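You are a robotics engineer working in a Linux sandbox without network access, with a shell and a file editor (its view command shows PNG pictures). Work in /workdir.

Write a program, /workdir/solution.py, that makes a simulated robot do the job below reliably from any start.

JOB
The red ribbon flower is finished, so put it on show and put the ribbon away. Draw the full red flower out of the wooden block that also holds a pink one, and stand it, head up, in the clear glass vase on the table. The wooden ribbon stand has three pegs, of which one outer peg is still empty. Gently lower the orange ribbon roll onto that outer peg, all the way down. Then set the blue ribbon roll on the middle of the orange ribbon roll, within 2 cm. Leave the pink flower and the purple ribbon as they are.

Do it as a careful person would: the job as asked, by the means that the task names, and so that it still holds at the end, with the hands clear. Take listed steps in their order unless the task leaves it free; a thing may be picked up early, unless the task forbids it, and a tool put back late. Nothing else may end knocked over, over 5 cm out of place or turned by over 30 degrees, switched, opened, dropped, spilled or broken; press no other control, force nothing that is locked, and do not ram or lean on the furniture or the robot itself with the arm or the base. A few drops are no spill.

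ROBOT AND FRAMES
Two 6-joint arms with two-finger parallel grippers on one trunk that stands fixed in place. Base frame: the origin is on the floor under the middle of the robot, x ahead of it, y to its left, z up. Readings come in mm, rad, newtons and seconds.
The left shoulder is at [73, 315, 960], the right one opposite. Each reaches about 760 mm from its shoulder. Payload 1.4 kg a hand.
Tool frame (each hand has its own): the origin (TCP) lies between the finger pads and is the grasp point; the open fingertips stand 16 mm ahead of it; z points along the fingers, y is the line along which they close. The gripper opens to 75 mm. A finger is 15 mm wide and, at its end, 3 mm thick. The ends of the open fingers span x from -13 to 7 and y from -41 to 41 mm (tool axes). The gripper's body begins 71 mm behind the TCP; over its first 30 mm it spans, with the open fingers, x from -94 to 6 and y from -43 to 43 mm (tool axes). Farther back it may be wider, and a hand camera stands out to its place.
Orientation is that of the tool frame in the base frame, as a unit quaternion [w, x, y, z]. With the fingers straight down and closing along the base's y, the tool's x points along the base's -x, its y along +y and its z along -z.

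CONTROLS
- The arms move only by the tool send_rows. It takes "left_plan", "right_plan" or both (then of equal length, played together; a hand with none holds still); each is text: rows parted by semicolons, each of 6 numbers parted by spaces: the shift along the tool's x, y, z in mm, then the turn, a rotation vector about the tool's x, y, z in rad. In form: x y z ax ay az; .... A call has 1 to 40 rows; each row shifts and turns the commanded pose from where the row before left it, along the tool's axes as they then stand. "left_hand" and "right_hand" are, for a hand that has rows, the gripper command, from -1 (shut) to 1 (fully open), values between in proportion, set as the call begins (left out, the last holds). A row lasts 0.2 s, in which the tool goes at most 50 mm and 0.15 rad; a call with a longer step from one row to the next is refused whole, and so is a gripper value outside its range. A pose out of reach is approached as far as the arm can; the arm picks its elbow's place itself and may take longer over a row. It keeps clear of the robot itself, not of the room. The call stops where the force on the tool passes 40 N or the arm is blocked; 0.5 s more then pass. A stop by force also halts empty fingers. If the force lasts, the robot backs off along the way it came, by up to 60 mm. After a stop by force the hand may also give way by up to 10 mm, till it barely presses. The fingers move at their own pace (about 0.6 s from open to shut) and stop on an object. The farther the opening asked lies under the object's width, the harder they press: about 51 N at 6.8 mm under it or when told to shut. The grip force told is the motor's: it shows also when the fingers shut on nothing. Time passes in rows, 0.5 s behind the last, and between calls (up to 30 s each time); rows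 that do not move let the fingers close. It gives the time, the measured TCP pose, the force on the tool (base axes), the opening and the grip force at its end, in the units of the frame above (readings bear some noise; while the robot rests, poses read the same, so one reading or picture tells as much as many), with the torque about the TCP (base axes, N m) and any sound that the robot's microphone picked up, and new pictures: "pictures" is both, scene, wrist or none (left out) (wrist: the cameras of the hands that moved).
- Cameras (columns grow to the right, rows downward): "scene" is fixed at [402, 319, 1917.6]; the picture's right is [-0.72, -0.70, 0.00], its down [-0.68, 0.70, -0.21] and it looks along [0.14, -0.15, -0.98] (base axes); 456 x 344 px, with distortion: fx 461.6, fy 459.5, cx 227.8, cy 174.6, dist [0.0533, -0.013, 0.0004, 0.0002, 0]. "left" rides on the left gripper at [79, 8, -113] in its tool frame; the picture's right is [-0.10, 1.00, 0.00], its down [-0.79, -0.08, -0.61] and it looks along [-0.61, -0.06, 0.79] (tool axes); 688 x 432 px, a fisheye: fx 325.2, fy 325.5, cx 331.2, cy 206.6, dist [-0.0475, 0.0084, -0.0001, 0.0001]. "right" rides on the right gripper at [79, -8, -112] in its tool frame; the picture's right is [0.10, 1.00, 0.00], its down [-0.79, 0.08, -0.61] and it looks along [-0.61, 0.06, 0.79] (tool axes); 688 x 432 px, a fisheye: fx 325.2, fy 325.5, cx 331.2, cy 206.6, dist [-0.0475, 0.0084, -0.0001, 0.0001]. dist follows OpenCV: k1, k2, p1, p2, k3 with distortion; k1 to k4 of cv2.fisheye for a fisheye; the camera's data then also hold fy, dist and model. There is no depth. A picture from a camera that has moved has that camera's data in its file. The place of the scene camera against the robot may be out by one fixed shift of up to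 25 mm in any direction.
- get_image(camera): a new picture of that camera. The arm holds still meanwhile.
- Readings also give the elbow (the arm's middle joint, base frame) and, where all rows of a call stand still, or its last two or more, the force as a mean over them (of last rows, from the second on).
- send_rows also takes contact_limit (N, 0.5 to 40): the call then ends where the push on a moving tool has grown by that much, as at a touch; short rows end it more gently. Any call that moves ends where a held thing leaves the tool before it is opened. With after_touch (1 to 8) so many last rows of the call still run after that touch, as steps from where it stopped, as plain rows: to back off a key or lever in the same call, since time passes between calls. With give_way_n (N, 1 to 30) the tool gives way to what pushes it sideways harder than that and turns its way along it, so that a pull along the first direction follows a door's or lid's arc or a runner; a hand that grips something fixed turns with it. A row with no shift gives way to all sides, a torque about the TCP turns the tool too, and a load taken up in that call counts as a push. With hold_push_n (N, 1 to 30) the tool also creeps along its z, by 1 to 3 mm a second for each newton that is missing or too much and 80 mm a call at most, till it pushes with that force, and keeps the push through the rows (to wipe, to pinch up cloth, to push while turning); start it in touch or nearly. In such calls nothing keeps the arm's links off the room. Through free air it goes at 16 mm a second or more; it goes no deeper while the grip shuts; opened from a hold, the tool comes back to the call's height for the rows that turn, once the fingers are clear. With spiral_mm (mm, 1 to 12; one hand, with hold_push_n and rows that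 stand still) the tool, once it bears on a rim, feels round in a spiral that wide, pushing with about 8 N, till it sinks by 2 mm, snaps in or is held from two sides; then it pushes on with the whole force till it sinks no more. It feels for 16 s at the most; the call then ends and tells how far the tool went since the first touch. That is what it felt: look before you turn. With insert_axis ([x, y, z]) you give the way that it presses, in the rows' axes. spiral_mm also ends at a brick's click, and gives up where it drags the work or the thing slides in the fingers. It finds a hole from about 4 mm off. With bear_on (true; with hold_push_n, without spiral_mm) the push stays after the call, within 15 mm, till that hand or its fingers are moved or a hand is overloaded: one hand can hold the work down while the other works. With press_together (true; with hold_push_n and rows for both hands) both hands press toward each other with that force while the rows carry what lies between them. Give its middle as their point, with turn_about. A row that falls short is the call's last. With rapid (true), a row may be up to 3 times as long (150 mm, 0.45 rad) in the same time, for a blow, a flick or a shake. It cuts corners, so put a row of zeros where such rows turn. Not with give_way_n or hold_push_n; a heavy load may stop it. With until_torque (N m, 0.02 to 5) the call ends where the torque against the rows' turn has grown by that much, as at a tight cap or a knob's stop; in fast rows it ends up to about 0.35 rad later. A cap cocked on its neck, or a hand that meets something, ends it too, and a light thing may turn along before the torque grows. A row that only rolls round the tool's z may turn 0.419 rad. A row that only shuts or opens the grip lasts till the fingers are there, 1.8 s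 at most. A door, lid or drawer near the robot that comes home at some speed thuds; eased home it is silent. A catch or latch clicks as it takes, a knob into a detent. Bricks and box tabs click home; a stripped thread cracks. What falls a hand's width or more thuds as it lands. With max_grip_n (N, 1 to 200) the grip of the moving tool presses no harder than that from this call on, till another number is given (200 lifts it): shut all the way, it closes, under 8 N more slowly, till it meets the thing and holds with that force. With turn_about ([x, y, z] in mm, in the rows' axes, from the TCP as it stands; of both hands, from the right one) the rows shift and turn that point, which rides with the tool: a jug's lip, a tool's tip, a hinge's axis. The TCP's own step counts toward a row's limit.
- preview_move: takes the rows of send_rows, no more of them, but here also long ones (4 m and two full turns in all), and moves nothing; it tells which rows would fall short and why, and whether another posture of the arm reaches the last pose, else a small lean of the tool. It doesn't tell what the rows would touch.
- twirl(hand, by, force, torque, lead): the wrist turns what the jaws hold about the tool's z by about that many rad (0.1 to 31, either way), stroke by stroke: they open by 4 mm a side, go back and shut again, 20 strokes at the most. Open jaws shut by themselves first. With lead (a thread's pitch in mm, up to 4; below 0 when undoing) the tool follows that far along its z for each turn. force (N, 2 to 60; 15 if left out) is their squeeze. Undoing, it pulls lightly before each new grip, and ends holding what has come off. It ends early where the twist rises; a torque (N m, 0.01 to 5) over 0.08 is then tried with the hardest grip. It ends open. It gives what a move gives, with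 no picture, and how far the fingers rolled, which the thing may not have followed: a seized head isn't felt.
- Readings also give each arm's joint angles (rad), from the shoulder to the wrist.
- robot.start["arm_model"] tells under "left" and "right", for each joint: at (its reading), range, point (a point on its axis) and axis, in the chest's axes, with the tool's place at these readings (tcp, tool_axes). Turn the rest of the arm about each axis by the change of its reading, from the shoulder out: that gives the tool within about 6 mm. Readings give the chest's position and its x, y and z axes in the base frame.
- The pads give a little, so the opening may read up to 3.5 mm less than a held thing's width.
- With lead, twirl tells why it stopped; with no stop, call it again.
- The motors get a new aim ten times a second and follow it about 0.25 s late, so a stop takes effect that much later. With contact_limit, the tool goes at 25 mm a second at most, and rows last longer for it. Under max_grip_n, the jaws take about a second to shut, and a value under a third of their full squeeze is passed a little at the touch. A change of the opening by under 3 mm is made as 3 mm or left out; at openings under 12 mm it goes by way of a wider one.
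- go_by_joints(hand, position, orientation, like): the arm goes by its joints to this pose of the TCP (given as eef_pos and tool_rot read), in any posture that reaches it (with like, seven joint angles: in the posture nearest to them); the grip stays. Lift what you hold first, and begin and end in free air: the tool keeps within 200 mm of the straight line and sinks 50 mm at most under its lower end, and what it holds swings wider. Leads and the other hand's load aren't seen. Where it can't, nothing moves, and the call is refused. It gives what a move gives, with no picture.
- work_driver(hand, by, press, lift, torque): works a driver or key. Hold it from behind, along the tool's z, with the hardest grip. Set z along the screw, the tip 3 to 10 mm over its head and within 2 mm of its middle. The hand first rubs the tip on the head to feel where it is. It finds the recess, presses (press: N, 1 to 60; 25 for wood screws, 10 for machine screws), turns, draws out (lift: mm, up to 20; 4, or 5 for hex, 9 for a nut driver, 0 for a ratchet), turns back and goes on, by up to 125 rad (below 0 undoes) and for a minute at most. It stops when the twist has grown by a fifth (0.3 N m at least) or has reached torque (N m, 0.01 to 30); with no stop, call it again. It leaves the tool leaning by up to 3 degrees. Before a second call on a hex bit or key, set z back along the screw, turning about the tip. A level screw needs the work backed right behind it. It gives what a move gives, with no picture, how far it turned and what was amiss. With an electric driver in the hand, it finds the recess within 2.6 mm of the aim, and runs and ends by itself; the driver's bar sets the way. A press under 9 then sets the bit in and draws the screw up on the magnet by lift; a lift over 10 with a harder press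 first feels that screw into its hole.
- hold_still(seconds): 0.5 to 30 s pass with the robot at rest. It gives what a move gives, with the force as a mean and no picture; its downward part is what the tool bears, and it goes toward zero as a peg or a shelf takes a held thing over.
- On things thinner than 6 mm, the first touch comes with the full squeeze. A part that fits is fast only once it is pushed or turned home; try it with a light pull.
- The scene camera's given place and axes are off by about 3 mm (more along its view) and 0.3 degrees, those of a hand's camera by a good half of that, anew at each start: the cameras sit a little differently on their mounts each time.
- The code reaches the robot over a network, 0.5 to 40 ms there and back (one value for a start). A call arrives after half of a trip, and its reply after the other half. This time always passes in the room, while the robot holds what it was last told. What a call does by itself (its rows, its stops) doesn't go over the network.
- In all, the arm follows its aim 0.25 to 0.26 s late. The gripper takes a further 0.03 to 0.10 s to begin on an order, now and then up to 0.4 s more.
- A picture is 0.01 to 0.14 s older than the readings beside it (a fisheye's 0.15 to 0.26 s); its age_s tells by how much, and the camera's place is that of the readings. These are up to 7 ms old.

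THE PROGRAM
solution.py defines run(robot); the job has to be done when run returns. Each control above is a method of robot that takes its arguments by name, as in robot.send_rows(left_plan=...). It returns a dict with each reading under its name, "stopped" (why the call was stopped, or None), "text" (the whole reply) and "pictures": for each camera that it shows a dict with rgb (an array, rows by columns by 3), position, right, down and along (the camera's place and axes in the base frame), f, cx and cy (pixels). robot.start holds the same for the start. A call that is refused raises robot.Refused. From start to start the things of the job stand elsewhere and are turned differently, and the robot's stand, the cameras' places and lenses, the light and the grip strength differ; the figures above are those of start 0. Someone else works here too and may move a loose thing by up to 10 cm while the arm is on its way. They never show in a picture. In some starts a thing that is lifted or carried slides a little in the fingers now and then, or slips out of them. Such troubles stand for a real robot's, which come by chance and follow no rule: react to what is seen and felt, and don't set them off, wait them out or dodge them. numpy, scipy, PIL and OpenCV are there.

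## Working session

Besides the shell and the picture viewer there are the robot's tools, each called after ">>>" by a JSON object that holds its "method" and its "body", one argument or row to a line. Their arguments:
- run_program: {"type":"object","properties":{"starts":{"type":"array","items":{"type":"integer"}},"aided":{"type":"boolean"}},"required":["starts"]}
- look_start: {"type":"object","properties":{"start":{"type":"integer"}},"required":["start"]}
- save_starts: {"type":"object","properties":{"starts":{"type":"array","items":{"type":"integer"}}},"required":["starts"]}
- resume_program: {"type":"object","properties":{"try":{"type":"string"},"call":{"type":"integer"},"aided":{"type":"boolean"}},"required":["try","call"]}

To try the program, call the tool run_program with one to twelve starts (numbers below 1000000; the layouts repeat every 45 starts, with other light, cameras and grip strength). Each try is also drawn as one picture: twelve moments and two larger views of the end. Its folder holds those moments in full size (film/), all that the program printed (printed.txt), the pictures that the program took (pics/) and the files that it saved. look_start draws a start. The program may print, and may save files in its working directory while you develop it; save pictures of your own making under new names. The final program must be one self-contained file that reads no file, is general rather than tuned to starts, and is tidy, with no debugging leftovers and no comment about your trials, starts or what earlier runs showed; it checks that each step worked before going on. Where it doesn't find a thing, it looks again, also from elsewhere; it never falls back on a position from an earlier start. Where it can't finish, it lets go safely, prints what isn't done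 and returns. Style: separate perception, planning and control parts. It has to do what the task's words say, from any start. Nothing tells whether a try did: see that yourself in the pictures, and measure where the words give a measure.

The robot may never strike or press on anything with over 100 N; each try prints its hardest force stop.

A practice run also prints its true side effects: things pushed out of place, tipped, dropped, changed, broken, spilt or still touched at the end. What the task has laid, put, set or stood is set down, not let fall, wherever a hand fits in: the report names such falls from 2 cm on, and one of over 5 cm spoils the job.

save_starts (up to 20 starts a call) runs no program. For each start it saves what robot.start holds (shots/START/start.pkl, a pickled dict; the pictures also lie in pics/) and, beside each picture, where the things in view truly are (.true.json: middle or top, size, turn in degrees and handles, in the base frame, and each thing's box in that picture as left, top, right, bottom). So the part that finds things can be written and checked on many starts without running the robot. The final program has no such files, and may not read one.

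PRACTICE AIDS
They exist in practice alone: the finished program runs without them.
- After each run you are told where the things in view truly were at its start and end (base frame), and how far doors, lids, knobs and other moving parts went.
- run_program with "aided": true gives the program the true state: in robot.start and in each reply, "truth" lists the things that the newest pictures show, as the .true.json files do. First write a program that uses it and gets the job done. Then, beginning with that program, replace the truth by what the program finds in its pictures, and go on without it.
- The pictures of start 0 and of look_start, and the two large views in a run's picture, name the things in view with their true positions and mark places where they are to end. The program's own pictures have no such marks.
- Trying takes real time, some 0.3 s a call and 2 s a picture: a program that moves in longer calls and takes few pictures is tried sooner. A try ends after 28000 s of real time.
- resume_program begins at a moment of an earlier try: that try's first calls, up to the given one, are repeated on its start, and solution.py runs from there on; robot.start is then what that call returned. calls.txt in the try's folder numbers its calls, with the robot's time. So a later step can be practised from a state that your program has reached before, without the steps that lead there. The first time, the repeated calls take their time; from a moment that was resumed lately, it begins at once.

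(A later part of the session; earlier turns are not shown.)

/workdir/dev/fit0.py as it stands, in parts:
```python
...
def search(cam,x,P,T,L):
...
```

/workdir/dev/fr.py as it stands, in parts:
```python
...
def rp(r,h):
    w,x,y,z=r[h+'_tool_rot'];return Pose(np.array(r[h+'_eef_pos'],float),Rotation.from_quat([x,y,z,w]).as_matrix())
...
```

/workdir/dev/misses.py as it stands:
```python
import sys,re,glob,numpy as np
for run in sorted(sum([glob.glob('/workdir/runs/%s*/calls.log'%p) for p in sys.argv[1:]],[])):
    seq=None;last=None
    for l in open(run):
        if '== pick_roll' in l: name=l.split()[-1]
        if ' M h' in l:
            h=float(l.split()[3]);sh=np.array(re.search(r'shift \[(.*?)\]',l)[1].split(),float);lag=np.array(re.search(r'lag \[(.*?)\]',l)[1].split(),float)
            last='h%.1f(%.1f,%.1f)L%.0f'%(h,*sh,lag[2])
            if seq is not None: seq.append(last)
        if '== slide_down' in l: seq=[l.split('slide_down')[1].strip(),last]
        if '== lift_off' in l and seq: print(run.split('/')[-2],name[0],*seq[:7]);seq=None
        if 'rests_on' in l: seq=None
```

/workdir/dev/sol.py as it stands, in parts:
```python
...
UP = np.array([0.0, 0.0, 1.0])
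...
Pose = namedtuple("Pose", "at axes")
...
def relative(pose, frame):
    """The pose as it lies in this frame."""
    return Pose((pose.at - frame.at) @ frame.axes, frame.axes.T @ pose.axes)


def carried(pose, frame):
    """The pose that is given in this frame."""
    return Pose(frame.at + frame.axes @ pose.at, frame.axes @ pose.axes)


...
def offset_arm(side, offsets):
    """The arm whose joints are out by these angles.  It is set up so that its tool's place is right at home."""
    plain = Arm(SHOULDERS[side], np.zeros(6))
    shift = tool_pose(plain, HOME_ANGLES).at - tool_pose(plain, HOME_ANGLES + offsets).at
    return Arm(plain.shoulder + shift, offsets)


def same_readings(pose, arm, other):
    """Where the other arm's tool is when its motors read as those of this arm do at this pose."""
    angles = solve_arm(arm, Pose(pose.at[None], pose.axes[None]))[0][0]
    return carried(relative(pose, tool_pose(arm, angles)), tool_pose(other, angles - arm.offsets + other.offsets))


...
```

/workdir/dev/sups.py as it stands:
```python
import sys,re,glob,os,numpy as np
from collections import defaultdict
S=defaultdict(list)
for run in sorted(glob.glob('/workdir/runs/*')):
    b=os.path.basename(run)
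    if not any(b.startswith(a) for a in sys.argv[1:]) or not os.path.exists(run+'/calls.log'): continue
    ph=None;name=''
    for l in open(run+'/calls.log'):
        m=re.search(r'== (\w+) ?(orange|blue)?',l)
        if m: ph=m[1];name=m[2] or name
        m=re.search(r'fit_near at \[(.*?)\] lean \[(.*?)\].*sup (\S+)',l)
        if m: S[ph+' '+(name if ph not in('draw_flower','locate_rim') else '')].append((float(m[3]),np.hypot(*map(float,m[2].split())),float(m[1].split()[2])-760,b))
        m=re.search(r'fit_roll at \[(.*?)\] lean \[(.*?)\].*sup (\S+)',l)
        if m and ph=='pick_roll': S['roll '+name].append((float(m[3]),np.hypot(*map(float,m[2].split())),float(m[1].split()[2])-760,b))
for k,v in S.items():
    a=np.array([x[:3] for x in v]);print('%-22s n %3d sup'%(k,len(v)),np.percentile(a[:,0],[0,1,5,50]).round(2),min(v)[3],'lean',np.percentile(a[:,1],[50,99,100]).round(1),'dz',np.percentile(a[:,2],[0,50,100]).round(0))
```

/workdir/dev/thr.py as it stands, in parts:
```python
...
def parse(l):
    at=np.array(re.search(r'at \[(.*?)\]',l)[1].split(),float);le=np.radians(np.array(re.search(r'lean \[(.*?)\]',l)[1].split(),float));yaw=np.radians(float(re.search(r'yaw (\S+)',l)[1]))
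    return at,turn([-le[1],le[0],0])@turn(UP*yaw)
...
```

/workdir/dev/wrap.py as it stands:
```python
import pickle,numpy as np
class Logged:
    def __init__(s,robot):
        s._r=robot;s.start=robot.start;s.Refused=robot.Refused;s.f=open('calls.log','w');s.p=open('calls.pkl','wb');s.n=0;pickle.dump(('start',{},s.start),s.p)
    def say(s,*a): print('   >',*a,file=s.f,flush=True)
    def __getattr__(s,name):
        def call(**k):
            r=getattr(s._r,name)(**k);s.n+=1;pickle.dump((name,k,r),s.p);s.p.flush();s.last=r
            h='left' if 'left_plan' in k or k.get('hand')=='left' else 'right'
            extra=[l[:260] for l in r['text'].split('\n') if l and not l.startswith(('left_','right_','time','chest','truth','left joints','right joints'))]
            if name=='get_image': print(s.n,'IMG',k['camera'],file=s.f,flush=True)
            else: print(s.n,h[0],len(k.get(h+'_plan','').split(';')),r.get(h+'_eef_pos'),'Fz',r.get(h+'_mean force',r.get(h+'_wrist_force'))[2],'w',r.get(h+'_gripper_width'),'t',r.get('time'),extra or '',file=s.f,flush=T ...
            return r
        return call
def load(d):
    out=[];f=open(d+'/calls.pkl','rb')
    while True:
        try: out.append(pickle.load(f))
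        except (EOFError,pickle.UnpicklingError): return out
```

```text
truly, at the end (base frame, mm): finished flower middle [541.0, 104.0, 858.0], turned -33.0 degrees; glass vase middle [525.0, 103.0, 825.0], turned 64.0 degrees; ribbon roll middle [692.0, -164.0, 788.0], turned 122.0 degrees; third ribbon stand peg top [691.0, -164.0, 776.0], turned -88.0 degrees; ribbon roll middle [692.0, -165.0, 813.0], turned 120.0 degrees; glued petal middle [489.0, 283.0, 954.0], its own corners [[496.0, 291.0, 949.0], [481.0, 293.0, 963.0], [478.0, 276.0, 962.0], [495.0, 274.0, 949.0]], 86% lying open; glued petal middle [504.0, 306.0, 954.0], its own corners [[515.0, 303.0, 949.0], [508.0, 318.0, 962.0], [493.0, 311.0, 962.0], [500.0, 296.0, 949.0]], 86% lying open; glued petal middle [496.0, 280.0, 965.0], its own corners [[500.0, 288.0, 958.0], [493.0, 288.0, 977.0], [493.0, 272.0, 977.0], [500.0, 272.0, 958.0]], 44% lying open; glued petal middle [516.0, 300.0, 966.0], its own corners [[524.0, 297.0, 959.0], [523.0, 303.0, 979.0], [507.0, 302.0, 978.0], [508.0, 296.0, 958.0]], 41% lying open; glued petal middle [533.0, 303.0, 955.0], its own corners [[536.0, 292.0, 951.0], [545.0, 305.0, 965.0], [531.0, 315.0, 964.0], [523.0, 302.0, 950.0]], 77% lying open; glued petal middle [501.0, 256.0, 954.0], its own corners [[498.0, 266.0, 948.0], [489.0, 254.0, 963.0], [503.0, 244.0, 963.0], [512.0, 258.0, 950.0]], 83% lying open; glued petal middle [515.0, 261.0, 966.0], its own corners [[507.0, 264.0, 958.0], [506.0, 258.0, 978.0], [522.0, 257.0, 979.0], [524.0, 263.0, 959.0]], 39% lying open; glued petal middle [536.0, 280.0, 967.0], its own corners [[533.0, 272.0, 959.0], [539.0, 272.0, 979.0], [538.0, 288.0, 979.0], [533.0, 288.0, 959.0]], 38% lying open; finished flower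 middle [520.0, 280.0, 868.0], turned -90.0 degrees; glued petal middle [526.0, 254.0, 955.0], its own corners [[516.0, 257.0, 950.0], [521.0, 242.0, 964.0], [536.0, 248.0, 965.0], [532.0, 263.0, 951.0]], 80% lying open; glued petal middle [544.0, 276.0, 956.0], its own corners [[537.0, 269.0, 950.0], [552.0, 267.0, 965.0], [554.0, 283.0, 966.0], [540.0, 285.0, 950.0]], 80% lying open

start 4527: the program ran to its end; ended at 225 s after 147 calls; force stops 0; side effects: none; picture: runs/037_start4527/film.png
truly, at the start (base frame, mm): finished flower middle [621.0, 330.0, 868.0], turned -90.0 degrees; glass vase middle [667.0, 235.0, 825.0], turned 178.0 degrees; ribbon roll middle [473.0, -230.0, 772.0], turned 137.0 degrees; third ribbon stand peg top [630.0, -115.0, 776.0], turned -90.0 degrees; ribbon roll middle [522.0, -100.0, 772.0], turned -32.0 degrees; ribbon end middle [457.0, -249.0, 773.0], its own corners [[448.0, -217.0, 760.0], [486.0, -263.0, 760.0], [486.0, -263.0, 785.0], [448.0, -217.0, 785.0]], 14% lying open; glued petal middle [451.0, 306.0, 954.0], its own corners [[448.0, 316.0, 948.0], [439.0, 304.0, 963.0], [453.0, 294.0, 963.0], [462.0, 308.0, 950.0]], 82% lying open; finished flower middle [471.0, 330.0, 868.0], turned -90.0 degrees; glued petal middle [455.0, 356.0, 954.0], its own corners [[465.0, 353.0, 949.0], [458.0, 368.0, 962.0], [443.0, 361.0, 962.0], [450.0, 346.0, 949.0]], 84% lying open; glued petal middle [476.0, 304.0, 955.0], its own corners [[466.0, 307.0, 950.0], [471.0, 292.0, 964.0], [487.0, 298.0, 965.0], [482.0, 313.0, 951.0]], 81% lying open; glued petal middle [466.0, 350.0, 966.0], its own corners [[474.0, 347.0, 959.0], [473.0, 353.0, 979.0], [457.0, 353.0, 978.0], [458.0, 346.0, 958.0]],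 42% lying open; glued petal middle [483.0, 353.0, 955.0], its own corners [[486.0, 342.0, 951.0], [495.0, 355.0, 965.0], [482.0, 365.0, 964.0], [473.0, 352.0, 950.0]], 78% lying open; glued petal middle [486.0, 330.0, 967.0], its own corners [[483.0, 322.0, 959.0], [489.0, 322.0, 979.0], [488.0, 338.0, 979.0], [483.0, 338.0, 959.0]], 37% lying open; glued petal middle [495.0, 326.0, 956.0], its own corners [[487.0, 319.0, 950.0], [502.0, 317.0, 965.0], [504.0, 333.0, 966.0], [490.0, 335.0, 950.0]], 80% lying open; flower stand middle [550.0, 330.0, 785.0], turned -90.0 degrees; ribbon end middle [550.0, -97.0, 773.0], its own corners [[547.0, -116.0, 760.0], [547.0, -79.0, 760.0], [547.0, -79.0, 785.0], [547.0, -116.0, 785.0]], 15% lying open
truly, at the end (base frame, mm): finished flower middle [682.0, 240.0, 858.0], turned -18.0 degrees; glass vase middle [667.0, 235.0, 825.0], turned 178.0 degrees; ribbon roll middle [633.0, -116.0, 788.0], turned 122.0 degrees; third ribbon stand peg top [632.0, -115.0, 776.0], turned -90.0 degrees; ribbon roll middle [633.0, -115.0, 813.0], turned -33.0 degrees; glued petal middle [439.0, 333.0, 954.0], its own corners [[446.0, 341.0, 949.0], [431.0, 343.0, 963.0], [428.0, 326.0, 962.0], [445.0, 324.0, 949.0]], 84% lying open; glued petal middle [454.0, 356.0, 954.0], its own corners [[465.0, 353.0, 949.0], [458.0, 368.0, 962.0], [443.0, 361.0, 962.0], [450.0, 346.0, 949.0]], 85% lying open; glued petal middle [466.0, 350.0, 966.0], its own corners [[474.0, 347.0, 959.0], [473.0, 353.0, 979.0], [457.0, 352.0, 978.0], [458.0, 346.0, 958.0]], 42% lying open; glued petal middle [451.0, 306.0, 954.0], its own corners [[448.0, 316.0, 948.0], [439.0, 304.0, 963.0], [453.0, 294.0, 963.0], [462.0, 308.0, 950.0]], 83% lying open; glued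 petal middle [483.0, 353.0, 955.0], its own corners [[486.0, 342.0, 951.0], [495.0, 355.0, 965.0], [481.0, 365.0, 964.0], [473.0, 352.0, 950.0]], 78% lying open; glued petal middle [465.0, 311.0, 966.0], its own corners [[457.0, 314.0, 958.0], [456.0, 308.0, 978.0], [472.0, 307.0, 979.0], [474.0, 313.0, 959.0]], 39% lying open; glued petal middle [486.0, 330.0, 967.0], its own corners [[483.0, 322.0, 959.0], [489.0, 322.0, 979.0], [488.0, 338.0, 979.0], [483.0, 338.0, 959.0]], 37% lying open; finished flower middle [471.0, 330.0, 868.0], turned -90.0 degrees; glued petal middle [476.0, 304.0, 955.0], its own corners [[466.0, 307.0, 950.0], [471.0, 292.0, 964.0], [487.0, 298.0, 965.0], [482.0, 313.0, 951.0]], 81% lying open; glued petal middle [495.0, 326.0, 956.0], its own corners [[487.0, 319.0, 950.0], [502.0, 317.0, 965.0], [504.0, 333.0, 966.0], [490.0, 335.0, 950.0]], 80% lying open; flower stand middle [550.0, 330.0, 785.0], turned -90.0 degrees

start 4528: the program ran to its end; ended at 203 s after 133 calls; force stops 0; side effects: none; picture: runs/037_start4528/film.png
truly, at the start (base frame, mm): finished flower middle [621.0, 230.0, 868.0], turned -90.0 degrees; glass vase middle [615.0, 76.0, 825.0], turned 62.0 degrees; ribbon roll middle [478.0, -293.0, 772.0], turned 26.0 degrees; third ribbon stand peg top [630.0, -215.0, 776.0], turned -90.0 degrees; ribbon roll middle [466.0, -171.0, 772.0], turned -155.0 degrees; ribbon end middle [466.0, -271.0, 773.0], its own corners [[499.0, -274.0, 760.0], [443.0, -293.0, 760.0], [443.0, -293.0, 785.0], [499.0, -274.0, 785.0]], 16% lying open; ribbon end middle [453.0, -196.0, 773.0], its own corners [[440.0, -183.0, 760.0], [470.0, -204.0, 760.0], [470.0, -204.0, 785.0], [440.0, -183.0,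 785.0]], 17% lying open; glued petal middle [439.0, 233.0, 954.0], its own corners [[446.0, 241.0, 949.0], [431.0, 243.0, 963.0], [429.0, 226.0, 962.0], [445.0, 224.0, 949.0]], 84% lying open; glued petal middle [455.0, 256.0, 954.0], its own corners [[465.0, 253.0, 949.0], [458.0, 268.0, 962.0], [443.0, 261.0, 962.0], [450.0, 246.0, 949.0]], 84% lying open; glued petal middle [446.0, 230.0, 965.0], its own corners [[450.0, 238.0, 958.0], [443.0, 238.0, 977.0], [443.0, 222.0, 977.0], [450.0, 222.0, 958.0]], 44% lying open; finished flower middle [471.0, 230.0, 868.0], turned -90.0 degrees; glued petal middle [466.0, 250.0, 966.0], its own corners [[474.0, 247.0, 959.0], [473.0, 253.0, 979.0], [457.0, 253.0, 978.0], [458.0, 246.0, 958.0]], 42% lying open; glued petal middle [451.0, 206.0, 954.0], its own corners [[448.0, 216.0, 948.0], [439.0, 204.0, 963.0], [453.0, 194.0, 963.0], [462.0, 208.0, 950.0]], 82% lying open; glued petal middle [483.0, 253.0, 955.0], its own corners [[486.0, 242.0, 951.0], [495.0, 255.0, 965.0], [482.0, 265.0, 964.0], [473.0, 252.0, 950.0]], 78% lying open; glued petal middle [465.0, 211.0, 966.0], its own corners [[457.0, 214.0, 958.0], [456.0, 208.0, 978.0], [472.0, 207.0, 979.0], [474.0, 213.0, 959.0]], 38% lying open; glued petal middle [476.0, 204.0, 955.0], its own corners [[466.0, 207.0, 950.0], [471.0, 192.0, 964.0], [487.0, 198.0, 965.0], [482.0, 213.0, 951.0]], 81% lying open
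truly, at the end (base frame, mm): finished flower middle [633.0, 70.0, 858.0], turned -34.0 degrees; glass vase middle [618.0, 75.0, 825.0], turned 62.0 degrees; third ribbon stand peg top [629.0, -216.0, 776.0], turned -90.0 degrees; ribbon roll middle [629.0, -217.0, 813.0], turned -154.0 degrees; glued petal middle [454.0, 256.0, 954.0], its own corners [[465.0, 253.0, 949.0], [458.0, 268.0, 962.0], [443.0, 261.0, 962.0], [450.0, 246.0, 949.0]], 86% lying open; glued petal middle [438.0, 233.0, 954.0], its own corners [[446.0, 241.0, 949.0], [431.0, 243.0, 963.0], [428.0, 226.0, 962.0], [444.0, 224.0, 949.0]], 86% lying open; glued petal middle [466.0, 250.0, 966.0], its own corners [[474.0, 247.0, 959.0], [473.0, 253.0, 979.0], [457.0, 252.0, 978.0], [458.0, 246.0, 958.0]], 41% lying open; glued petal middle [446.0, 230.0, 965.0], its own corners [[450.0, 238.0, 958.0], [443.0, 238.0, 977.0], [443.0, 222.0, 977.0], [450.0, 222.0, 958.0]], 44% lying open; glued petal middle [483.0, 253.0, 955.0], its own corners [[486.0, 242.0, 951.0], [495.0, 255.0, 965.0], [481.0, 265.0, 964.0], [473.0, 252.0, 950.0]], 77% lying open; glued petal middle [451.0, 206.0, 954.0], its own corners [[448.0, 216.0, 948.0], [439.0, 204.0, 963.0], [453.0, 194.0, 963.0], [462.0, 208.0, 950.0]], 83% lying open; glued petal middle [485.0, 230.0, 967.0], its own corners [[482.0, 222.0, 959.0], [488.0, 222.0, 979.0], [488.0, 238.0, 979.0], [483.0, 238.0, 959.0]], 38% lying open; glued petal middle [465.0, 211.0, 966.0], its own corners [[457.0, 214.0, 958.0], [456.0, 208.0, 978.0], [472.0, 207.0, 979.0], [474.0, 213.0, 959.0]], 39% lying open; finished flower middle [470.0, 230.0, 868.0], turned -90.0 degrees; glued petal middle [494.0, 226.0, 956.0], its own corners [[487.0, 219.0, 950.0], [502.0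, 217.0, 965.0], [503.0, 233.0, 966.0], [490.0, 235.0, 950.0]], 79% lying open; glued petal middle [476.0, 204.0, 955.0], its own corners [[466.0, 207.0, 950.0], [471.0, 192.0, 964.0], [486.0, 198.0, 965.0], [482.0, 213.0, 951.0]], 81% lying open

start 4530: the program ran to its end; ended at 248 s after 153 calls; force stops 0; side effects: none; picture: runs/037_start4530/film.png
truly, at the start (base frame, mm): finished flower middle [671.0, 280.0, 868.0], turned -90.0 degrees; glass vase middle [540.0, 52.0, 825.0], turned -54.0 degrees; ribbon roll middle [613.0, -282.0, 772.0], turned -22.0 degrees; third ribbon stand peg top [680.0, -165.0, 776.0], turned -90.0 degrees; ribbon roll middle [547.0, -51.0, 772.0], turned 170.0 degrees; glued petal middle [489.0, 283.0, 954.0], its own corners [[496.0, 291.0, 949.0], [481.0, 293.0, 963.0], [479.0, 276.0, 962.0], [495.0, 274.0, 949.0]], 84% lying open; glued petal middle [496.0, 280.0, 965.0], its own corners [[500.0, 288.0, 958.0], [493.0, 288.0, 977.0], [493.0, 272.0, 977.0], [500.0, 272.0, 958.0]], 44% lying open; glued petal middle [505.0, 306.0, 954.0], its own corners [[515.0, 303.0, 949.0], [508.0, 318.0, 962.0], [493.0, 311.0, 962.0], [500.0, 296.0, 949.0]], 84% lying open; glued petal middle [501.0, 256.0, 954.0], its own corners [[498.0, 266.0, 948.0], [489.0, 254.0, 963.0], [503.0, 244.0, 963.0], [512.0, 258.0, 950.0]], 82% lying open; finished flower middle [521.0, 280.0, 868.0], turned -90.0 degrees; glued petal middle [516.0, 300.0, 966.0], its own corners [[524.0, 297.0, 959.0], [523.0, 303.0, 979.0], [507.0, 303.0, 978.0], [508.0, 296.0, 958.0]], 42% lying open; glued petal middle [526.0, 254.0, 955.0], its own corners [[516.0, 257.0, 950.0], [521.0, 242.0, 964.0], [537.0, 248.0, 965.0], [532.0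, 263.0, 951.0]], 81% lying open; glued petal middle [533.0, 303.0, 955.0], its own corners [[536.0, 292.0, 951.0], [545.0, 305.0, 965.0], [532.0, 315.0, 964.0], [523.0, 302.0, 950.0]], 78% lying open; glued petal middle [536.0, 280.0, 967.0], its own corners [[533.0, 272.0, 959.0], [539.0, 272.0, 979.0], [538.0, 288.0, 979.0], [533.0, 288.0, 959.0]], 37% lying open; glued petal middle [545.0, 276.0, 956.0], its own corners [[537.0, 269.0, 950.0], [552.0, 267.0, 965.0], [554.0, 283.0, 966.0], [540.0, 285.0, 950.0]], 80% lying open; ribbon end middle [622.0, -259.0, 773.0], its own corners [[641.0, -285.0, 760.0], [590.0, -256.0, 760.0], [590.0, -256.0, 785.0], [641.0, -285.0, 785.0]], 16% lying open
truly, at the end (base frame, mm): finished flower middle [555.0, 46.0, 858.0], turned -62.0 degrees; glass vase middle [540.0, 52.0, 825.0], turned -54.0 degrees; ribbon roll middle [684.0, -166.0, 788.0], turned 53.0 degrees; third ribbon stand peg top [683.0, -165.0, 776.0], turned -89.0 degrees; ribbon roll middle [684.0, -166.0, 813.0], turned 107.0 degrees; glued petal middle [487.0, 283.0, 954.0], its own corners [[494.0, 291.0, 949.0], [479.0, 293.0, 962.0], [477.0, 276.0, 962.0], [493.0, 274.0, 949.0]], 84% lying open; glued petal middle [503.0, 306.0, 954.0], its own corners [[514.0, 303.0, 949.0], [506.0, 318.0, 962.0], [491.0, 311.0, 962.0], [498.0, 296.0, 949.0]], 84% lying open; glued petal middle [495.0, 280.0, 965.0], its own corners [[498.0, 288.0, 958.0], [491.0, 288.0, 977.0], [491.0, 272.0, 977.0], [498.0, 272.0, 958.0]], 42% lying open; glued petal middle [514.0, 299.0, 966.0], its own corners [[523.0, 296.0, 959.0], [522.0, 303.0, 979.0], [505.0, 302.0, 978.0], [506.0, 296.0, 958.0]], 41% lying open; glued petal middle [532.0, 302.0, 955.0], its own corners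 [[534.0, 292.0, 951.0], [543.0, 305.0, 965.0], [530.0, 314.0, 964.0], [521.0, 302.0, 950.0]], 79% lying open; glued petal middle [499.0, 256.0, 954.0], its own corners [[496.0, 266.0, 948.0], [487.0, 254.0, 963.0], [501.0, 244.0, 963.0], [510.0, 257.0, 950.0]], 79% lying open; glued petal middle [513.0, 261.0, 966.0], its own corners [[505.0, 264.0, 958.0], [504.0, 258.0, 978.0], [520.0, 257.0, 979.0], [522.0, 263.0, 959.0]], 40% lying open; glued petal middle [534.0, 280.0, 967.0], its own corners [[531.0, 272.0, 959.0], [537.0, 272.0, 979.0], [536.0, 288.0, 979.0], [531.0, 288.0, 959.0]], 36% lying open; finished flower middle [519.0, 280.0, 868.0], turned -90.0 degrees; glued petal middle [524.0, 254.0, 955.0], its own corners [[514.0, 257.0, 950.0], [519.0, 242.0, 964.0], [535.0, 248.0, 965.0], [530.0, 263.0, 951.0]], 80% lying open; glued petal middle [543.0, 276.0, 956.0], its own corners [[535.0, 268.0, 950.0], [550.0, 266.0, 965.0], [552.0, 283.0, 966.0], [538.0, 285.0, 950.0]], 77% lying open

start 4531: the program ran to its end; ended at 262 s after 165 calls; force stops 0; side effects: none; picture: runs/037_start4531/film.png
truly, at the start (base frame, mm): finished flower middle [671.0, 280.0, 868.0], turned -90.0 degrees; glass vase middle [667.0, 166.0, 825.0], turned 136.0 degrees; ribbon roll middle [514.0, -211.0, 772.0], turned 148.0 degrees; third ribbon stand peg top [680.0, -165.0, 776.0], turned -90.0 degrees; ribbon roll middle [542.0, -41.0, 772.0], turned 56.0 degrees; ribbon end middle [501.0, -232.0, 773.0], its own corners [[487.0, -203.0, 760.0], [532.0, -241.0, 760.0], [532.0, -241.0, 785.0], [487.0, -203.0, 785.0]], 16% lying open; glued petal middle [489.0, 283.0, 954.0], its own corners [[496.0, 291.0, 949.0], [481.0, 293.0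, 963.0], [479.0, 276.0, 962.0], [495.0, 274.0, 949.0]], 84% lying open; glued petal middle [505.0, 306.0, 954.0], its own corners [[515.0, 303.0, 949.0], [508.0, 318.0, 962.0], [493.0, 311.0, 962.0], [500.0, 296.0, 949.0]], 84% lying open; glued petal middle [501.0, 256.0, 954.0], its own corners [[498.0, 266.0, 948.0], [489.0, 254.0, 963.0], [503.0, 244.0, 963.0], [512.0, 258.0, 950.0]], 82% lying open; finished flower middle [521.0, 280.0, 868.0], turned -90.0 degrees; glued petal middle [516.0, 300.0, 966.0], its own corners [[524.0, 297.0, 959.0], [523.0, 303.0, 979.0], [507.0, 303.0, 978.0], [508.0, 296.0, 958.0]], 42% lying open; glued petal middle [515.0, 261.0, 966.0], its own corners [[507.0, 264.0, 958.0], [506.0, 258.0, 978.0], [522.0, 257.0, 979.0], [524.0, 263.0, 959.0]], 38% lying open; glued petal middle [526.0, 254.0, 955.0], its own corners [[516.0, 257.0, 950.0], [521.0, 242.0, 964.0], [537.0, 248.0, 965.0], [532.0, 263.0, 951.0]], 81% lying open; glued petal middle [533.0, 303.0, 955.0], its own corners [[536.0, 292.0, 951.0], [545.0, 305.0, 965.0], [532.0, 315.0, 964.0], [523.0, 302.0, 950.0]], 78% lying open; glued petal middle [536.0, 280.0, 967.0], its own corners [[533.0, 272.0, 959.0], [539.0, 272.0, 979.0], [538.0, 288.0, 979.0], [533.0, 288.0, 959.0]], 37% lying open; glued petal middle [545.0, 276.0, 956.0], its own corners [[537.0, 269.0, 950.0], [552.0, 267.0, 965.0], [554.0, 283.0, 966.0], [540.0, 285.0, 950.0]], 80% lying open
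truly, at the end (base frame, mm): finished flower middle [683.0, 172.0, 858.0], turned -21.0 degrees; glass vase middle [667.0, 166.0, 825.0], turned 136.0 degrees; ribbon roll middle [681.0, -167.0, 788.0], turned 105.0 degrees; third ribbon stand peg top [680.0, -166.0, 776.0], turned -90.0 degrees; ribbon roll middle [680.0, -166.0, 813.0], turned 21.0 degrees; glued petal middle [504.0, 306.0, 954.0], its own corners [[515.0, 303.0, 949.0], [508.0, 318.0, 962.0], [493.0, 311.0, 962.0], [500.0, 296.0, 949.0]], 85% lying open; glued petal middle [489.0, 283.0, 954.0], its own corners [[496.0, 291.0, 949.0], [481.0, 293.0, 963.0], [479.0, 276.0, 962.0], [495.0, 274.0, 949.0]], 85% lying open; glued petal middle [496.0, 280.0, 965.0], its own corners [[500.0, 288.0, 958.0], [493.0, 288.0, 977.0], [493.0, 272.0, 977.0], [500.0, 272.0, 958.0]], 44% lying open; glued petal middle [516.0, 300.0, 966.0], its own corners [[524.0, 297.0, 959.0], [523.0, 303.0, 979.0], [507.0, 303.0, 978.0], [508.0, 296.0, 958.0]], 42% lying open; glued petal middle [533.0, 303.0, 955.0], its own corners [[536.0, 292.0, 951.0], [545.0, 305.0, 965.0], [531.0, 315.0, 964.0], [523.0, 302.0, 950.0]], 78% lying open; glued petal middle [501.0, 256.0, 954.0], its own corners [[498.0, 266.0, 948.0], [489.0, 254.0, 963.0], [503.0, 244.0, 963.0], [512.0, 258.0, 950.0]], 82% lying open; glued petal middle [515.0, 261.0, 966.0], its own corners [[507.0, 264.0, 958.0], [506.0, 258.0, 978.0], [522.0, 257.0, 979.0], [524.0, 263.0, 959.0]], 39% lying open; glued petal middle [536.0, 280.0, 967.0], its own corners [[533.0, 272.0, 959.0], [539.0, 272.0, 979.0], [538.0, 288.0, 979.0], [533.0, 288.0, 959.0]], 37% lying open; finished flower middle [521.0, 280.0, 868.0], turned -90.0 degrees; glued petal middle [526.0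, 254.0, 955.0], its own corners [[516.0, 257.0, 950.0], [521.0, 242.0, 964.0], [537.0, 248.0, 965.0], [532.0, 263.0, 951.0]], 81% lying open; glued petal middle [545.0, 276.0, 956.0], its own corners [[537.0, 269.0, 950.0], [552.0, 267.0, 965.0], [554.0, 283.0, 966.0], [540.0, 285.0, 950.0]], 80% lying open
```

```bash
cd /workdir; python dev/misses.py 037; grep -h TROUBLE runs/037*/calls.log; cat runs/037*/printed.txt | head; grep -c "out of reach" runs/037*/calls.log | tr '\n' ' '; grep -A200 -m1 'slide_down' runs/037_start4525/calls.log | grep -e ' M h' -e '==' -e fit_near | cut -c1-110 | awk '/fit_near/{s=$5" "$6" "$7;next}{print $0, s}' | head -64
```

```text
037_start4525 o (-0.9, 0) h4.5(1.0,-0.2)L5 h1.2(1.4,0.0)L7 h1.2(0.3,-0.3)L13
037_start4525 o (-2.4, 0) h5.0(2.3,1.4)L7 h1.2(1.3,1.2)L8 h1.5(0.9,0.9)L14
037_start4525 o (0.5, 0) h7.5(-0.5,-0.9)L6 h1.2(-0.8,-0.4)L6 h1.3(-1.8,-0.7)L11
037_start4531 o (-0.9, 0) h5.5(1.1,-0.4)L7 h1.2(-1.5,0.1)L9 h0.9(-2.6,-0.3)L14
037_start4531 b (-0.9, 0) h6.1(0.8,0.2)L5 h0.2(1.6,0.2)L5 h0.3(1.5,0.1)L11
037_start4545 o (-0.9, 0) h9.0(0.7,-0.1)L9 h1.9(0.7,0.0)L8 h0.5(-0.5,0.6)L12 h0.6(-1.5,1.1)L17
037_start4545 o (-2.4, 0) h4.9(1.9,-1.1)L8 h0.4(1.5,-0.7)L10 h0.5(0.6,-0.3)L15
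037_start4545 o (0.5, 0) h7.8(-1.1,-0.2)L10 h0.5(-0.7,-0.3)L8 h0.5(-2.0,0.3)L13
037_start4545 b (-0.9, 0) h4.3(0.9,0.5)L4 h0.7(-0.2,1.2)L6 h0.7(-1.6,2.0)L12
037_start4558 o (-0.9, 0) h6.3(1.6,0.3)L8 h0.7(0.1,0.4)L9 h1.0(-1.4,-0.1)L15
037_start4558 b (-0.9, 0) h2.8(1.3,0.1)L4 h1.4(0.0,0.2)L8
runs/037_start4525/calls.log:0 runs/037_start4527/calls.log:0 runs/037_start4528/calls.log:1 runs/037_start4530/calls.log:0 runs/037_start4531/calls.log:0 runs/037_start4544/calls.log:0 runs/037_start4545/calls.log:3 runs/037_start4551/calls.log:0 runs/037_start4558/calls.log:0 runs/037_start4566/calls.log:0 runs/037_start4567/calls.log:0 runs/037_start4571/calls.log:0    > == slide_down (-0.9, 0) 
   > M h 1.2 shift [1.4 0. ] by [ 0.5 -0.6] lag [-0.4  1.9  6.9] held [13.8 -0.4 20. ] -79.6 758.9] lean
   > M h 1.2 shift [ 0.3 -0.3] by [0.2 0.6] lag [ 3.2  2.4 12.6] held [13.7 -0.1 20.3] -79.2 758.9] lean
   > == lift_off -79.2 758.9] lean
   > M h 35.2 shift [3.2 0.8] by [ 0.3 -0. ] lag [0.2 1.8 5.7] held [13.5 -0.3 20.3] -78.9 759.9] lean
   > == line_up (-2.4, 0) -78.9 759.9] lean
   > M h 7.7 shift [3.7 1.6] by [ 0.4 -0.5] lag [-1.3  0.9  7.3] held [13.4 -0.3 20.4] -79.2 759.7] lean
   > M h 4.0 shift [3.  1.1] by [ 0.5 -0.7] lag [-2.   0.5  5.4] held [13.2 -0.  20.8] -78.9 759.7] lean
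   > M h 8.1 shift [0.8 0.3] by [ 0.3 -0.2] lag [-0.8  1.   7.5] held [13.2 -0.2 20.8] -79.4 759.7] lean
   > M h 5.0 shift [2.3 1.4] by [ 0.4 -0.5] lag [-0.4  0.1  6.6] held [13.  -0.  20.5] -79.4 760.5] lean
   > == slide_down (-2.4, 0) -79.4 760.5] lean
   > M h 1.2 shift [1.3 1.2] by [ 0.4 -0.2] lag [0.8 0.9 8.5] held [13.9 -0.2 20.3] -78.8 759.6] lean
   > M h 1.5 shift [0.9 0.9] by [0.2 0.5] lag [ 4.5  1.7 13.8] held [13.6 -0.3 19.8] -78.2 759.3] lean
   > == lift_off -78.2 759.3] lean
   > M h 33.4 shift [3.8 1.4] by [ 0.3 -0.2] lag [1.  1.1 4.9] held [13.4 -0.1 20.2] -78.5 760.2] lean
   > == line_up (0.5, 0) -78.5 760.2] lean
   > M h 10.6 shift [ 1.2 -2.1] by [ 0.3 -0.3] lag [0.3 1.9 9. ] held [13.3 -0.1 20.5] -79.3 759.7] lean
   > M h 1.4 shift [1.5 1.4] by [ 0.5 -0.7] lag [-0.8  0.8  4.1] held [13.3 -0.3 20.1] -79. 759.9] lean
   > M h 7.5 shift [-0.5 -0.9] by [ 0.3 -0.5] lag [-0.5  1.6  6.4] held [13.3 -0.2 20.5] -79.1 760.2] lean
   > == slide_down (0.5, 0) -79.1 760.2] lean
   > M h 1.2 shift [-0.8 -0.4] by [ 0.5 -0.7] lag [0.2 1.8 5.9] held [13.6 -0.2 20.1] -78.7 760.3] lean
   > M h 1.3 shift [-1.8 -0.7] by [0.2 0.3] lag [ 3.8  2.2 11.3] held [13.2 -0.1 20.2] -78.5 759.7] lean
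   > == lift_off -78.5 759.7] lean
   > M h 33.5 shift [4.2 0.9] by [ 0.3 -0.4] lag [-1.4  0.4  4.6] held [13.2 -0.3 20.2] -79.2 760.4] lean
   > == line_up (-4, 0) -79.2 760.4] lean
   > M h 4.1 shift [3.3 1.7] by [ 0.5 -1.1] lag [-1.1  0.3  2.4] held [13.5  0.2 20.5] -78.4 760.1] lean
   > == slide_down (-4, 0) -78.4 760.1] lean
   > M h -1.1 shift [2.8 1.6] by [ 0.5 -1.2] lag [-0.9  0.6  2.7] held [13.4 -0.3 20.5] -78.5 759.6] lean
   > M h -10.8 shift [3.9 1.8] by [ 0.6 -1.4] lag [-1.5  0.2 -0.4] held [13.4 -0.2 20.5] -78.6 759.8] lean
   > M h -16.9 shift [3.3 2. ] by [ 0.5 -1.1] lag [-0.2  0.6  4.7] held [13.6 -0.2 20. ] -78.3 759.4] lean
   > M h -28.6 shift [2.8 1.7] by [ 0.5 -0.7] lag [-0.7  1.   5.1] held [12.9 -0.3 20.6] -77.9 759.6] lean
   > M h -36.6 shift [2.5 1.8] by [ 0.4 -0.4] lag [0.  0.9 8.6] held [13.3 -0.3 20.5] -78.1 759.2] lean
   > M h -48.2 shift [2.1 1.6] by [ 0.3 -0.2] lag [-0.1  1.   8.5] held [12.8 -0.4 20.8] -78.1 758.9] lean
   > M h -59.8 shift [1.7 1.6] by [ 0.3 -0.2] lag [1.4 0.9 9.2] held [13.2 -0.1 20.3] -78. 759.9] lean
   > M h -72.4 shift [2.5 1.8] by [ 0.3 -0.3] lag [1.4 1.1 9.1] held [13.3 -0.1 20.7] -77.3 760.1] lean
   > M h -74.7 shift [2.4 1.8] by [ 0.3 -0.2] lag [1.8 1.2 9.6] held [13.2 -0.1 20.1] -77.4 760.3] lean
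   > M h -77.9 shift [1.4 1.4] by [ 0.2 -0.1] lag [2.6 1.2 9.8] held [13.3 -0.1 20.8] -77.7 760. ]
   > == locate_stand blue -78.7 760.8] lean
   > == pick_roll blue -78.5 759.3] lean
```

```bash
cd /workdir; ls runs/037_start4528/film; python -c "
import cv2,glob,numpy as np
f=sorted(glob.glob('runs/037_start4528/pics/*_right.png'))[-1];print(f)
im=cv2.imread(f)[::-1,::-1];cv2.imwrite('view/a.png',im)"
```

```text
00_0s.png
01_15s.png
02_30s.png
03_47s.png
04_69s.png
05_82s.png
06_95s.png
07_116s.png
08_140s.png
09_158s.png
10_176s.png
11_203s.png
runs/037_start4528/pics/158_right.png
```

View /workdir/view/a.png

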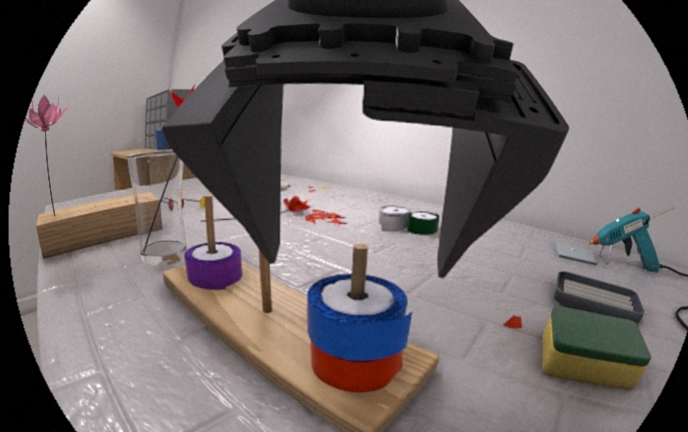

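```bash
cd /workdir; cat > dev/t_prelift.py <<'EOF'
import sys,re,glob; sys.path.insert(0,'/workdir/dev')
import numpy as np, sol
from sol import *
from thr import parse
from fr import rp
from wrap import load
for run in sorted(sum([glob.glob('/workdir/runs/%s*/calls.log'%p) for p in sys.argv[1:]],[])):
    C=load(run[:-10]);name=None;pre=None;out={}
    def pose(n,offs):
        while C[n][0]!='send_rows': n-=1
        side='left' if 'left_plan' in C[n][1] else 'right'
        return same_readings(rp(C[n][2],side),offset_arm(side,np.zeros(6)),offset_arm(side,offs))
    for l in open(run):
        if l[0].isdigit(): n=int(l.split()[0])
        if '== pick_roll' in l: name=l.split()[-1];out[name]=dict(h=[],s=[],t=0);state='pick'
        if not name: continue
        o=out[name]
        if '> fit_roll' in l and state=='pick': rel=relative(Pose(*parse(l)),pose(n,offs0 if 'offs0' in dir() else np.zeros(6)));seen=n
        if '> offs' in l: offs0=np.radians(np.array(re.search(r'\[(.*?)\]',l)[1].split(),float))
        if state=='pick' and l[0].isdigit() and 'IMG' not in l and C[n][1].get('max_grip_n')==20:
            P=pose(n,offs0);o['pre']=relative(carried(rel,pose(seen,offs0)),P).at;o['ahead']=P.axes.T@np.cross(P.axes[:,1],UP);o['up']=P.axes.T@UP;state='held'
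        if '== slide_down' in l: o['t']+=1;o['s']=[]
        if ' M h' in l:
            h=float(l.split()[3]);held=np.array(re.search(r'held \[(.*?)\]',l)[1].split(),float);sh=np.array(re.search(r'shift \[(.*?)\]',l)[1].split(),float)
            if h>2 and o['t']==0: o['h'].append(held)
            if -40<h<-2: o['s'].append(sh@np.cross(pose(n,offs0).axes[:,1],UP)[:2])
    for name,o in out.items():
        if o['h'] and o['s']:
            d=np.mean(o['h'],0)-o['pre'];print(run.split('/')[-2],name[0],'tries',o['t'],'onpeg %.1f'%np.mean(o['s']),'lifted-pre ahead %.1f up %.1f'%(d@o['ahead'],d@o['up']),'tilt %.0f'%np.degrees(np.arccos(-o['up'][2])))
EOF
python dev/t_prelift.py 035 037 | sort -k2,2 -k13,13n | awk '$2=="o" || $NF>42'
```

```text
037_start4525 b tries 1 onpeg -0.0 lifted-pre ahead -0.1 up 0.2 tilt 44
037_start4530 b tries 1 onpeg 0.7 lifted-pre ahead 1.5 up 0.2 tilt 44
037_start4531 b tries 2 onpeg 0.4 lifted-pre ahead -2.1 up -2.5 tilt 44
037_start4558 b tries 2 onpeg 1.7 lifted-pre ahead 0.3 up -0.1 tilt 44
035_start4512 b tries 1 onpeg -0.3 lifted-pre ahead -0.6 up -0.0 tilt 45
035_start4513 b tries 3 onpeg 1.0 lifted-pre ahead 0.7 up 1.6 tilt 45
037_start4571 b tries 1 onpeg 0.7 lifted-pre ahead -0.5 up -1.6 tilt 47
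037_start4551 b tries 1 onpeg 0.1 lifted-pre ahead 0.1 up -0.3 tilt 51
037_start4545 b tries 2 onpeg 2.2 lifted-pre ahead -0.1 up -0.5 tilt 55
035_start4501 o tries 1 onpeg -0.2 lifted-pre ahead 1.3 up -0.3 tilt 34
035_start4515 o tries 1 onpeg 0.3 lifted-pre ahead 2.1 up 0.2 tilt 34
035_start4516 o tries 1 onpeg -0.4 lifted-pre ahead 0.5 up 0.2 tilt 34
035_start4518 o tries 1 onpeg -0.3 lifted-pre ahead 1.9 up 0.1 tilt 34
035_start4519 o tries 1 onpeg -0.1 lifted-pre ahead 0.1 up -0.0 tilt 34
035_start4522 o tries 1 onpeg -0.7 lifted-pre ahead 1.6 up 0.0 tilt 34
037_start4544 o tries 1 onpeg 0.7 lifted-pre ahead 0.0 up -0.3 tilt 34
037_start4566 o tries 1 onpeg 0.5 lifted-pre ahead 2.9 up -0.0 tilt 34
037_start4567 o tries 1 onpeg 0.5 lifted-pre ahead -0.3 up 0.4 tilt 34
035_start4508 o tries 1 onpeg -0.1 lifted-pre ahead -0.1 up -1.4 tilt 36
035_start4524 o tries 3 onpeg 1.4 lifted-pre ahead -0.0 up -0.1 tilt 36
037_start4528 o tries 1 onpeg -0.1 lifted-pre ahead -0.1 up -0.6 tilt 36
037_start4527 o tries 1 onpeg 0.6 lifted-pre ahead 0.2 up -0.2 tilt 38
035_start4510 o tries 1 onpeg -0.4 lifted-pre ahead -0.5 up -0.5 tilt 42
035_start4512 o tries 1 onpeg -0.4 lifted-pre ahead -0.7 up -0.3 tilt 44
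035_start4513 o tries 5 onpeg 3.7 lifted-pre ahead -2.2 up 0.3 tilt 44
037_start4525 o tries 4 onpeg 3.6 lifted-pre ahead -0.7 up -0.4 tilt 44
037_start4530 o tries 1 onpeg 0.1 lifted-pre ahead -4.3 up 0.2 tilt 44
037_start4531 o tries 2 onpeg 2.6 lifted-pre ahead -2.1 up -1.0 tilt 44
037_start4558 o tries 2 onpeg 2.1 lifted-pre ahead -2.3 up -0.3 tilt 44
037_start4551 o tries 1 onpeg 0.5 lifted-pre ahead -0.1 up 0.6 tilt 49
037_start4571 o tries 1 onpeg -0.0 lifted-pre ahead -3.5 up -6.5 tilt 49
037_start4545 o tries 4 onpeg 3.8 lifted-pre ahead -0.1 up 1.2 tilt 54
```

```bash
cd /workdir; for r in 4528 4545; do grep -B3 -A2 "out of reach" runs/037_start$r/calls.log | grep -v IMG | cut -c1-260; done; python dev/sups.py 037 2>&1 | tail -12
```

```text
40 l 7 [567.7, 83.2, 889.0] Fz -2.2 w 20.3 t 68.8 
   > find_head_over_vase [682.9  80.4 760. ]
42 l 30 [252.0, 472.7, 1025.5] Fz -1.4 w 20.3 t 75.4 ['left hand out of reach, approached as far as the arm can: row 29 (row 29: joint 4 at its end (1 is at the shoulder); short by 9.0 mm and 0.07 rad)']
   > survey orange[ 484. -282.  760.] blue[ 472. -164.  760.] vase[622.  80. 760.] pink[470. 234. 760.] purple[634. -40. 760.] stand[ 633.4 -122.6  760. ] yaw 90 block[552. 232. 760.] yaw 0
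36 l 7 [503.8, 258.1, 902.4] Fz -1.5 w 20.1 t 65.6 
   > find_head_over_vase [628.  230.7 760. ]
38 l 17 [245.1, 466.0, 1018.4] Fz -3.2 w 20.1 t 69.4 ['left hand out of reach, approached as far as the arm can: row 16 (row 16: joint 4 at its end (1 is at the shoulder); short by 5.0 mm and 0.017 rad)']
   > survey orange[572. -56. 760.] blue[540. 138. 760.] vase[560. 238. 760.] pink[514. 480. 760.] block[598. 478. 760.] yaw -0
--
   > offs [-1.3 -0.4 -0.2 -3.4  3.7  3.2]
   > fit_roll at [680.9  29.8 776.6] lean [-0.3  0.3] yaw 52 sup 0.79
   > rests_on_peg True
126 l 34 [246.0, 475.6, 1025.3] Fz 3.0 w 75.0 t 211.9 ['left hand out of reach, approached as far as the arm can: row 33 (row 33: joint 4 at its end (1 is at the shoulder); short by 4.0 mm and 0.017 rad)']
   > survey orange[680.  34. 760.] blue[540. 138. 760.] vase[560. 238. 760.] pink[514. 480. 760.] block[598. 478. 760.] yaw -0
--
   > offs [-1.4 -0.5  0.1 -3.6  3.8  3.1]
   > fit_roll at [680.3  29.4 802.1] lean [-0.5 -0. ] yaw -35 sup 0.85
   > rests_on_peg True
191 l 36 [242.7, 470.9, 1021.8] Fz 1.7 w 74.7 t 311.0 ['left hand out of reach, approached as far as the arm can: row 35 (row 35: joint 4 at its end (1 is at the shoulder); short by 3.0 mm and 0.017 rad)']
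locate_stand orange    n  12 sup [0.81 0.81 0.82 0.88] 037_start4527 lean [2.2 3.8 3.8] dz [-11.   3.  16.]
roll orange            n  48 sup [0.79 0.79 0.81 0.88] 037_start4571 lean [0.4 1.  1.1] dz [-2. -0.  2.]
come_over_peg orange   n  12 sup [0.82 0.82 0.83 0.86] 037_start4571 lean [0.3 0.6 0.6] dz [-2.  0.  2.]
line_up orange         n  57 sup [0.68 0.69 0.72 0.84] 037_start4545 lean [0.1 0.2 0.3] dz [-2.  0.  1.]
slide_down orange      n 143 sup [0.47 0.47 0.5  0.72] 037_start4567 lean [0.1 0.2 0.3] dz [-2.  0.  1.]
lift_off orange        n   8 sup [0.85 0.85 0.85 0.86] 037_start4558 lean [0.1 0.2 0.2] dz [-0.  1.  1.]
locate_stand blue      n  12 sup [0.7  0.7  0.72 0.84] 037_start4551 lean [0.1 0.4 0.4] dz [-2. -1.  1.]
roll blue              n  48 sup [0.76 0.78 0.83 0.88] 037_start4545 lean [0.4 0.9 0.9] dz [-3.  0.  3.]
come_over_peg blue     n  12 sup [0.77 0.77 0.78 0.8 ] 037_start4545 lean [0.2 0.5 0.5] dz [-5. -0.  2.]
line_up blue           n  55 sup [0.7  0.71 0.71 0.76] 037_start4567 lean [0.1 0.3 0.4] dz [-2. -0.  2.]
slide_down blue        n 118 sup [0.47 0.47 0.5  0.7 ] 037_start4566 lean [0.1 0.2 0.2] dz [-1.  0.  2.]
lift_off blue          n   3 sup [0.76 0.76 0.76 0.78] 037_start4531 lean [0.1 0.1 0.1] dz [0. 1. 1.]
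```

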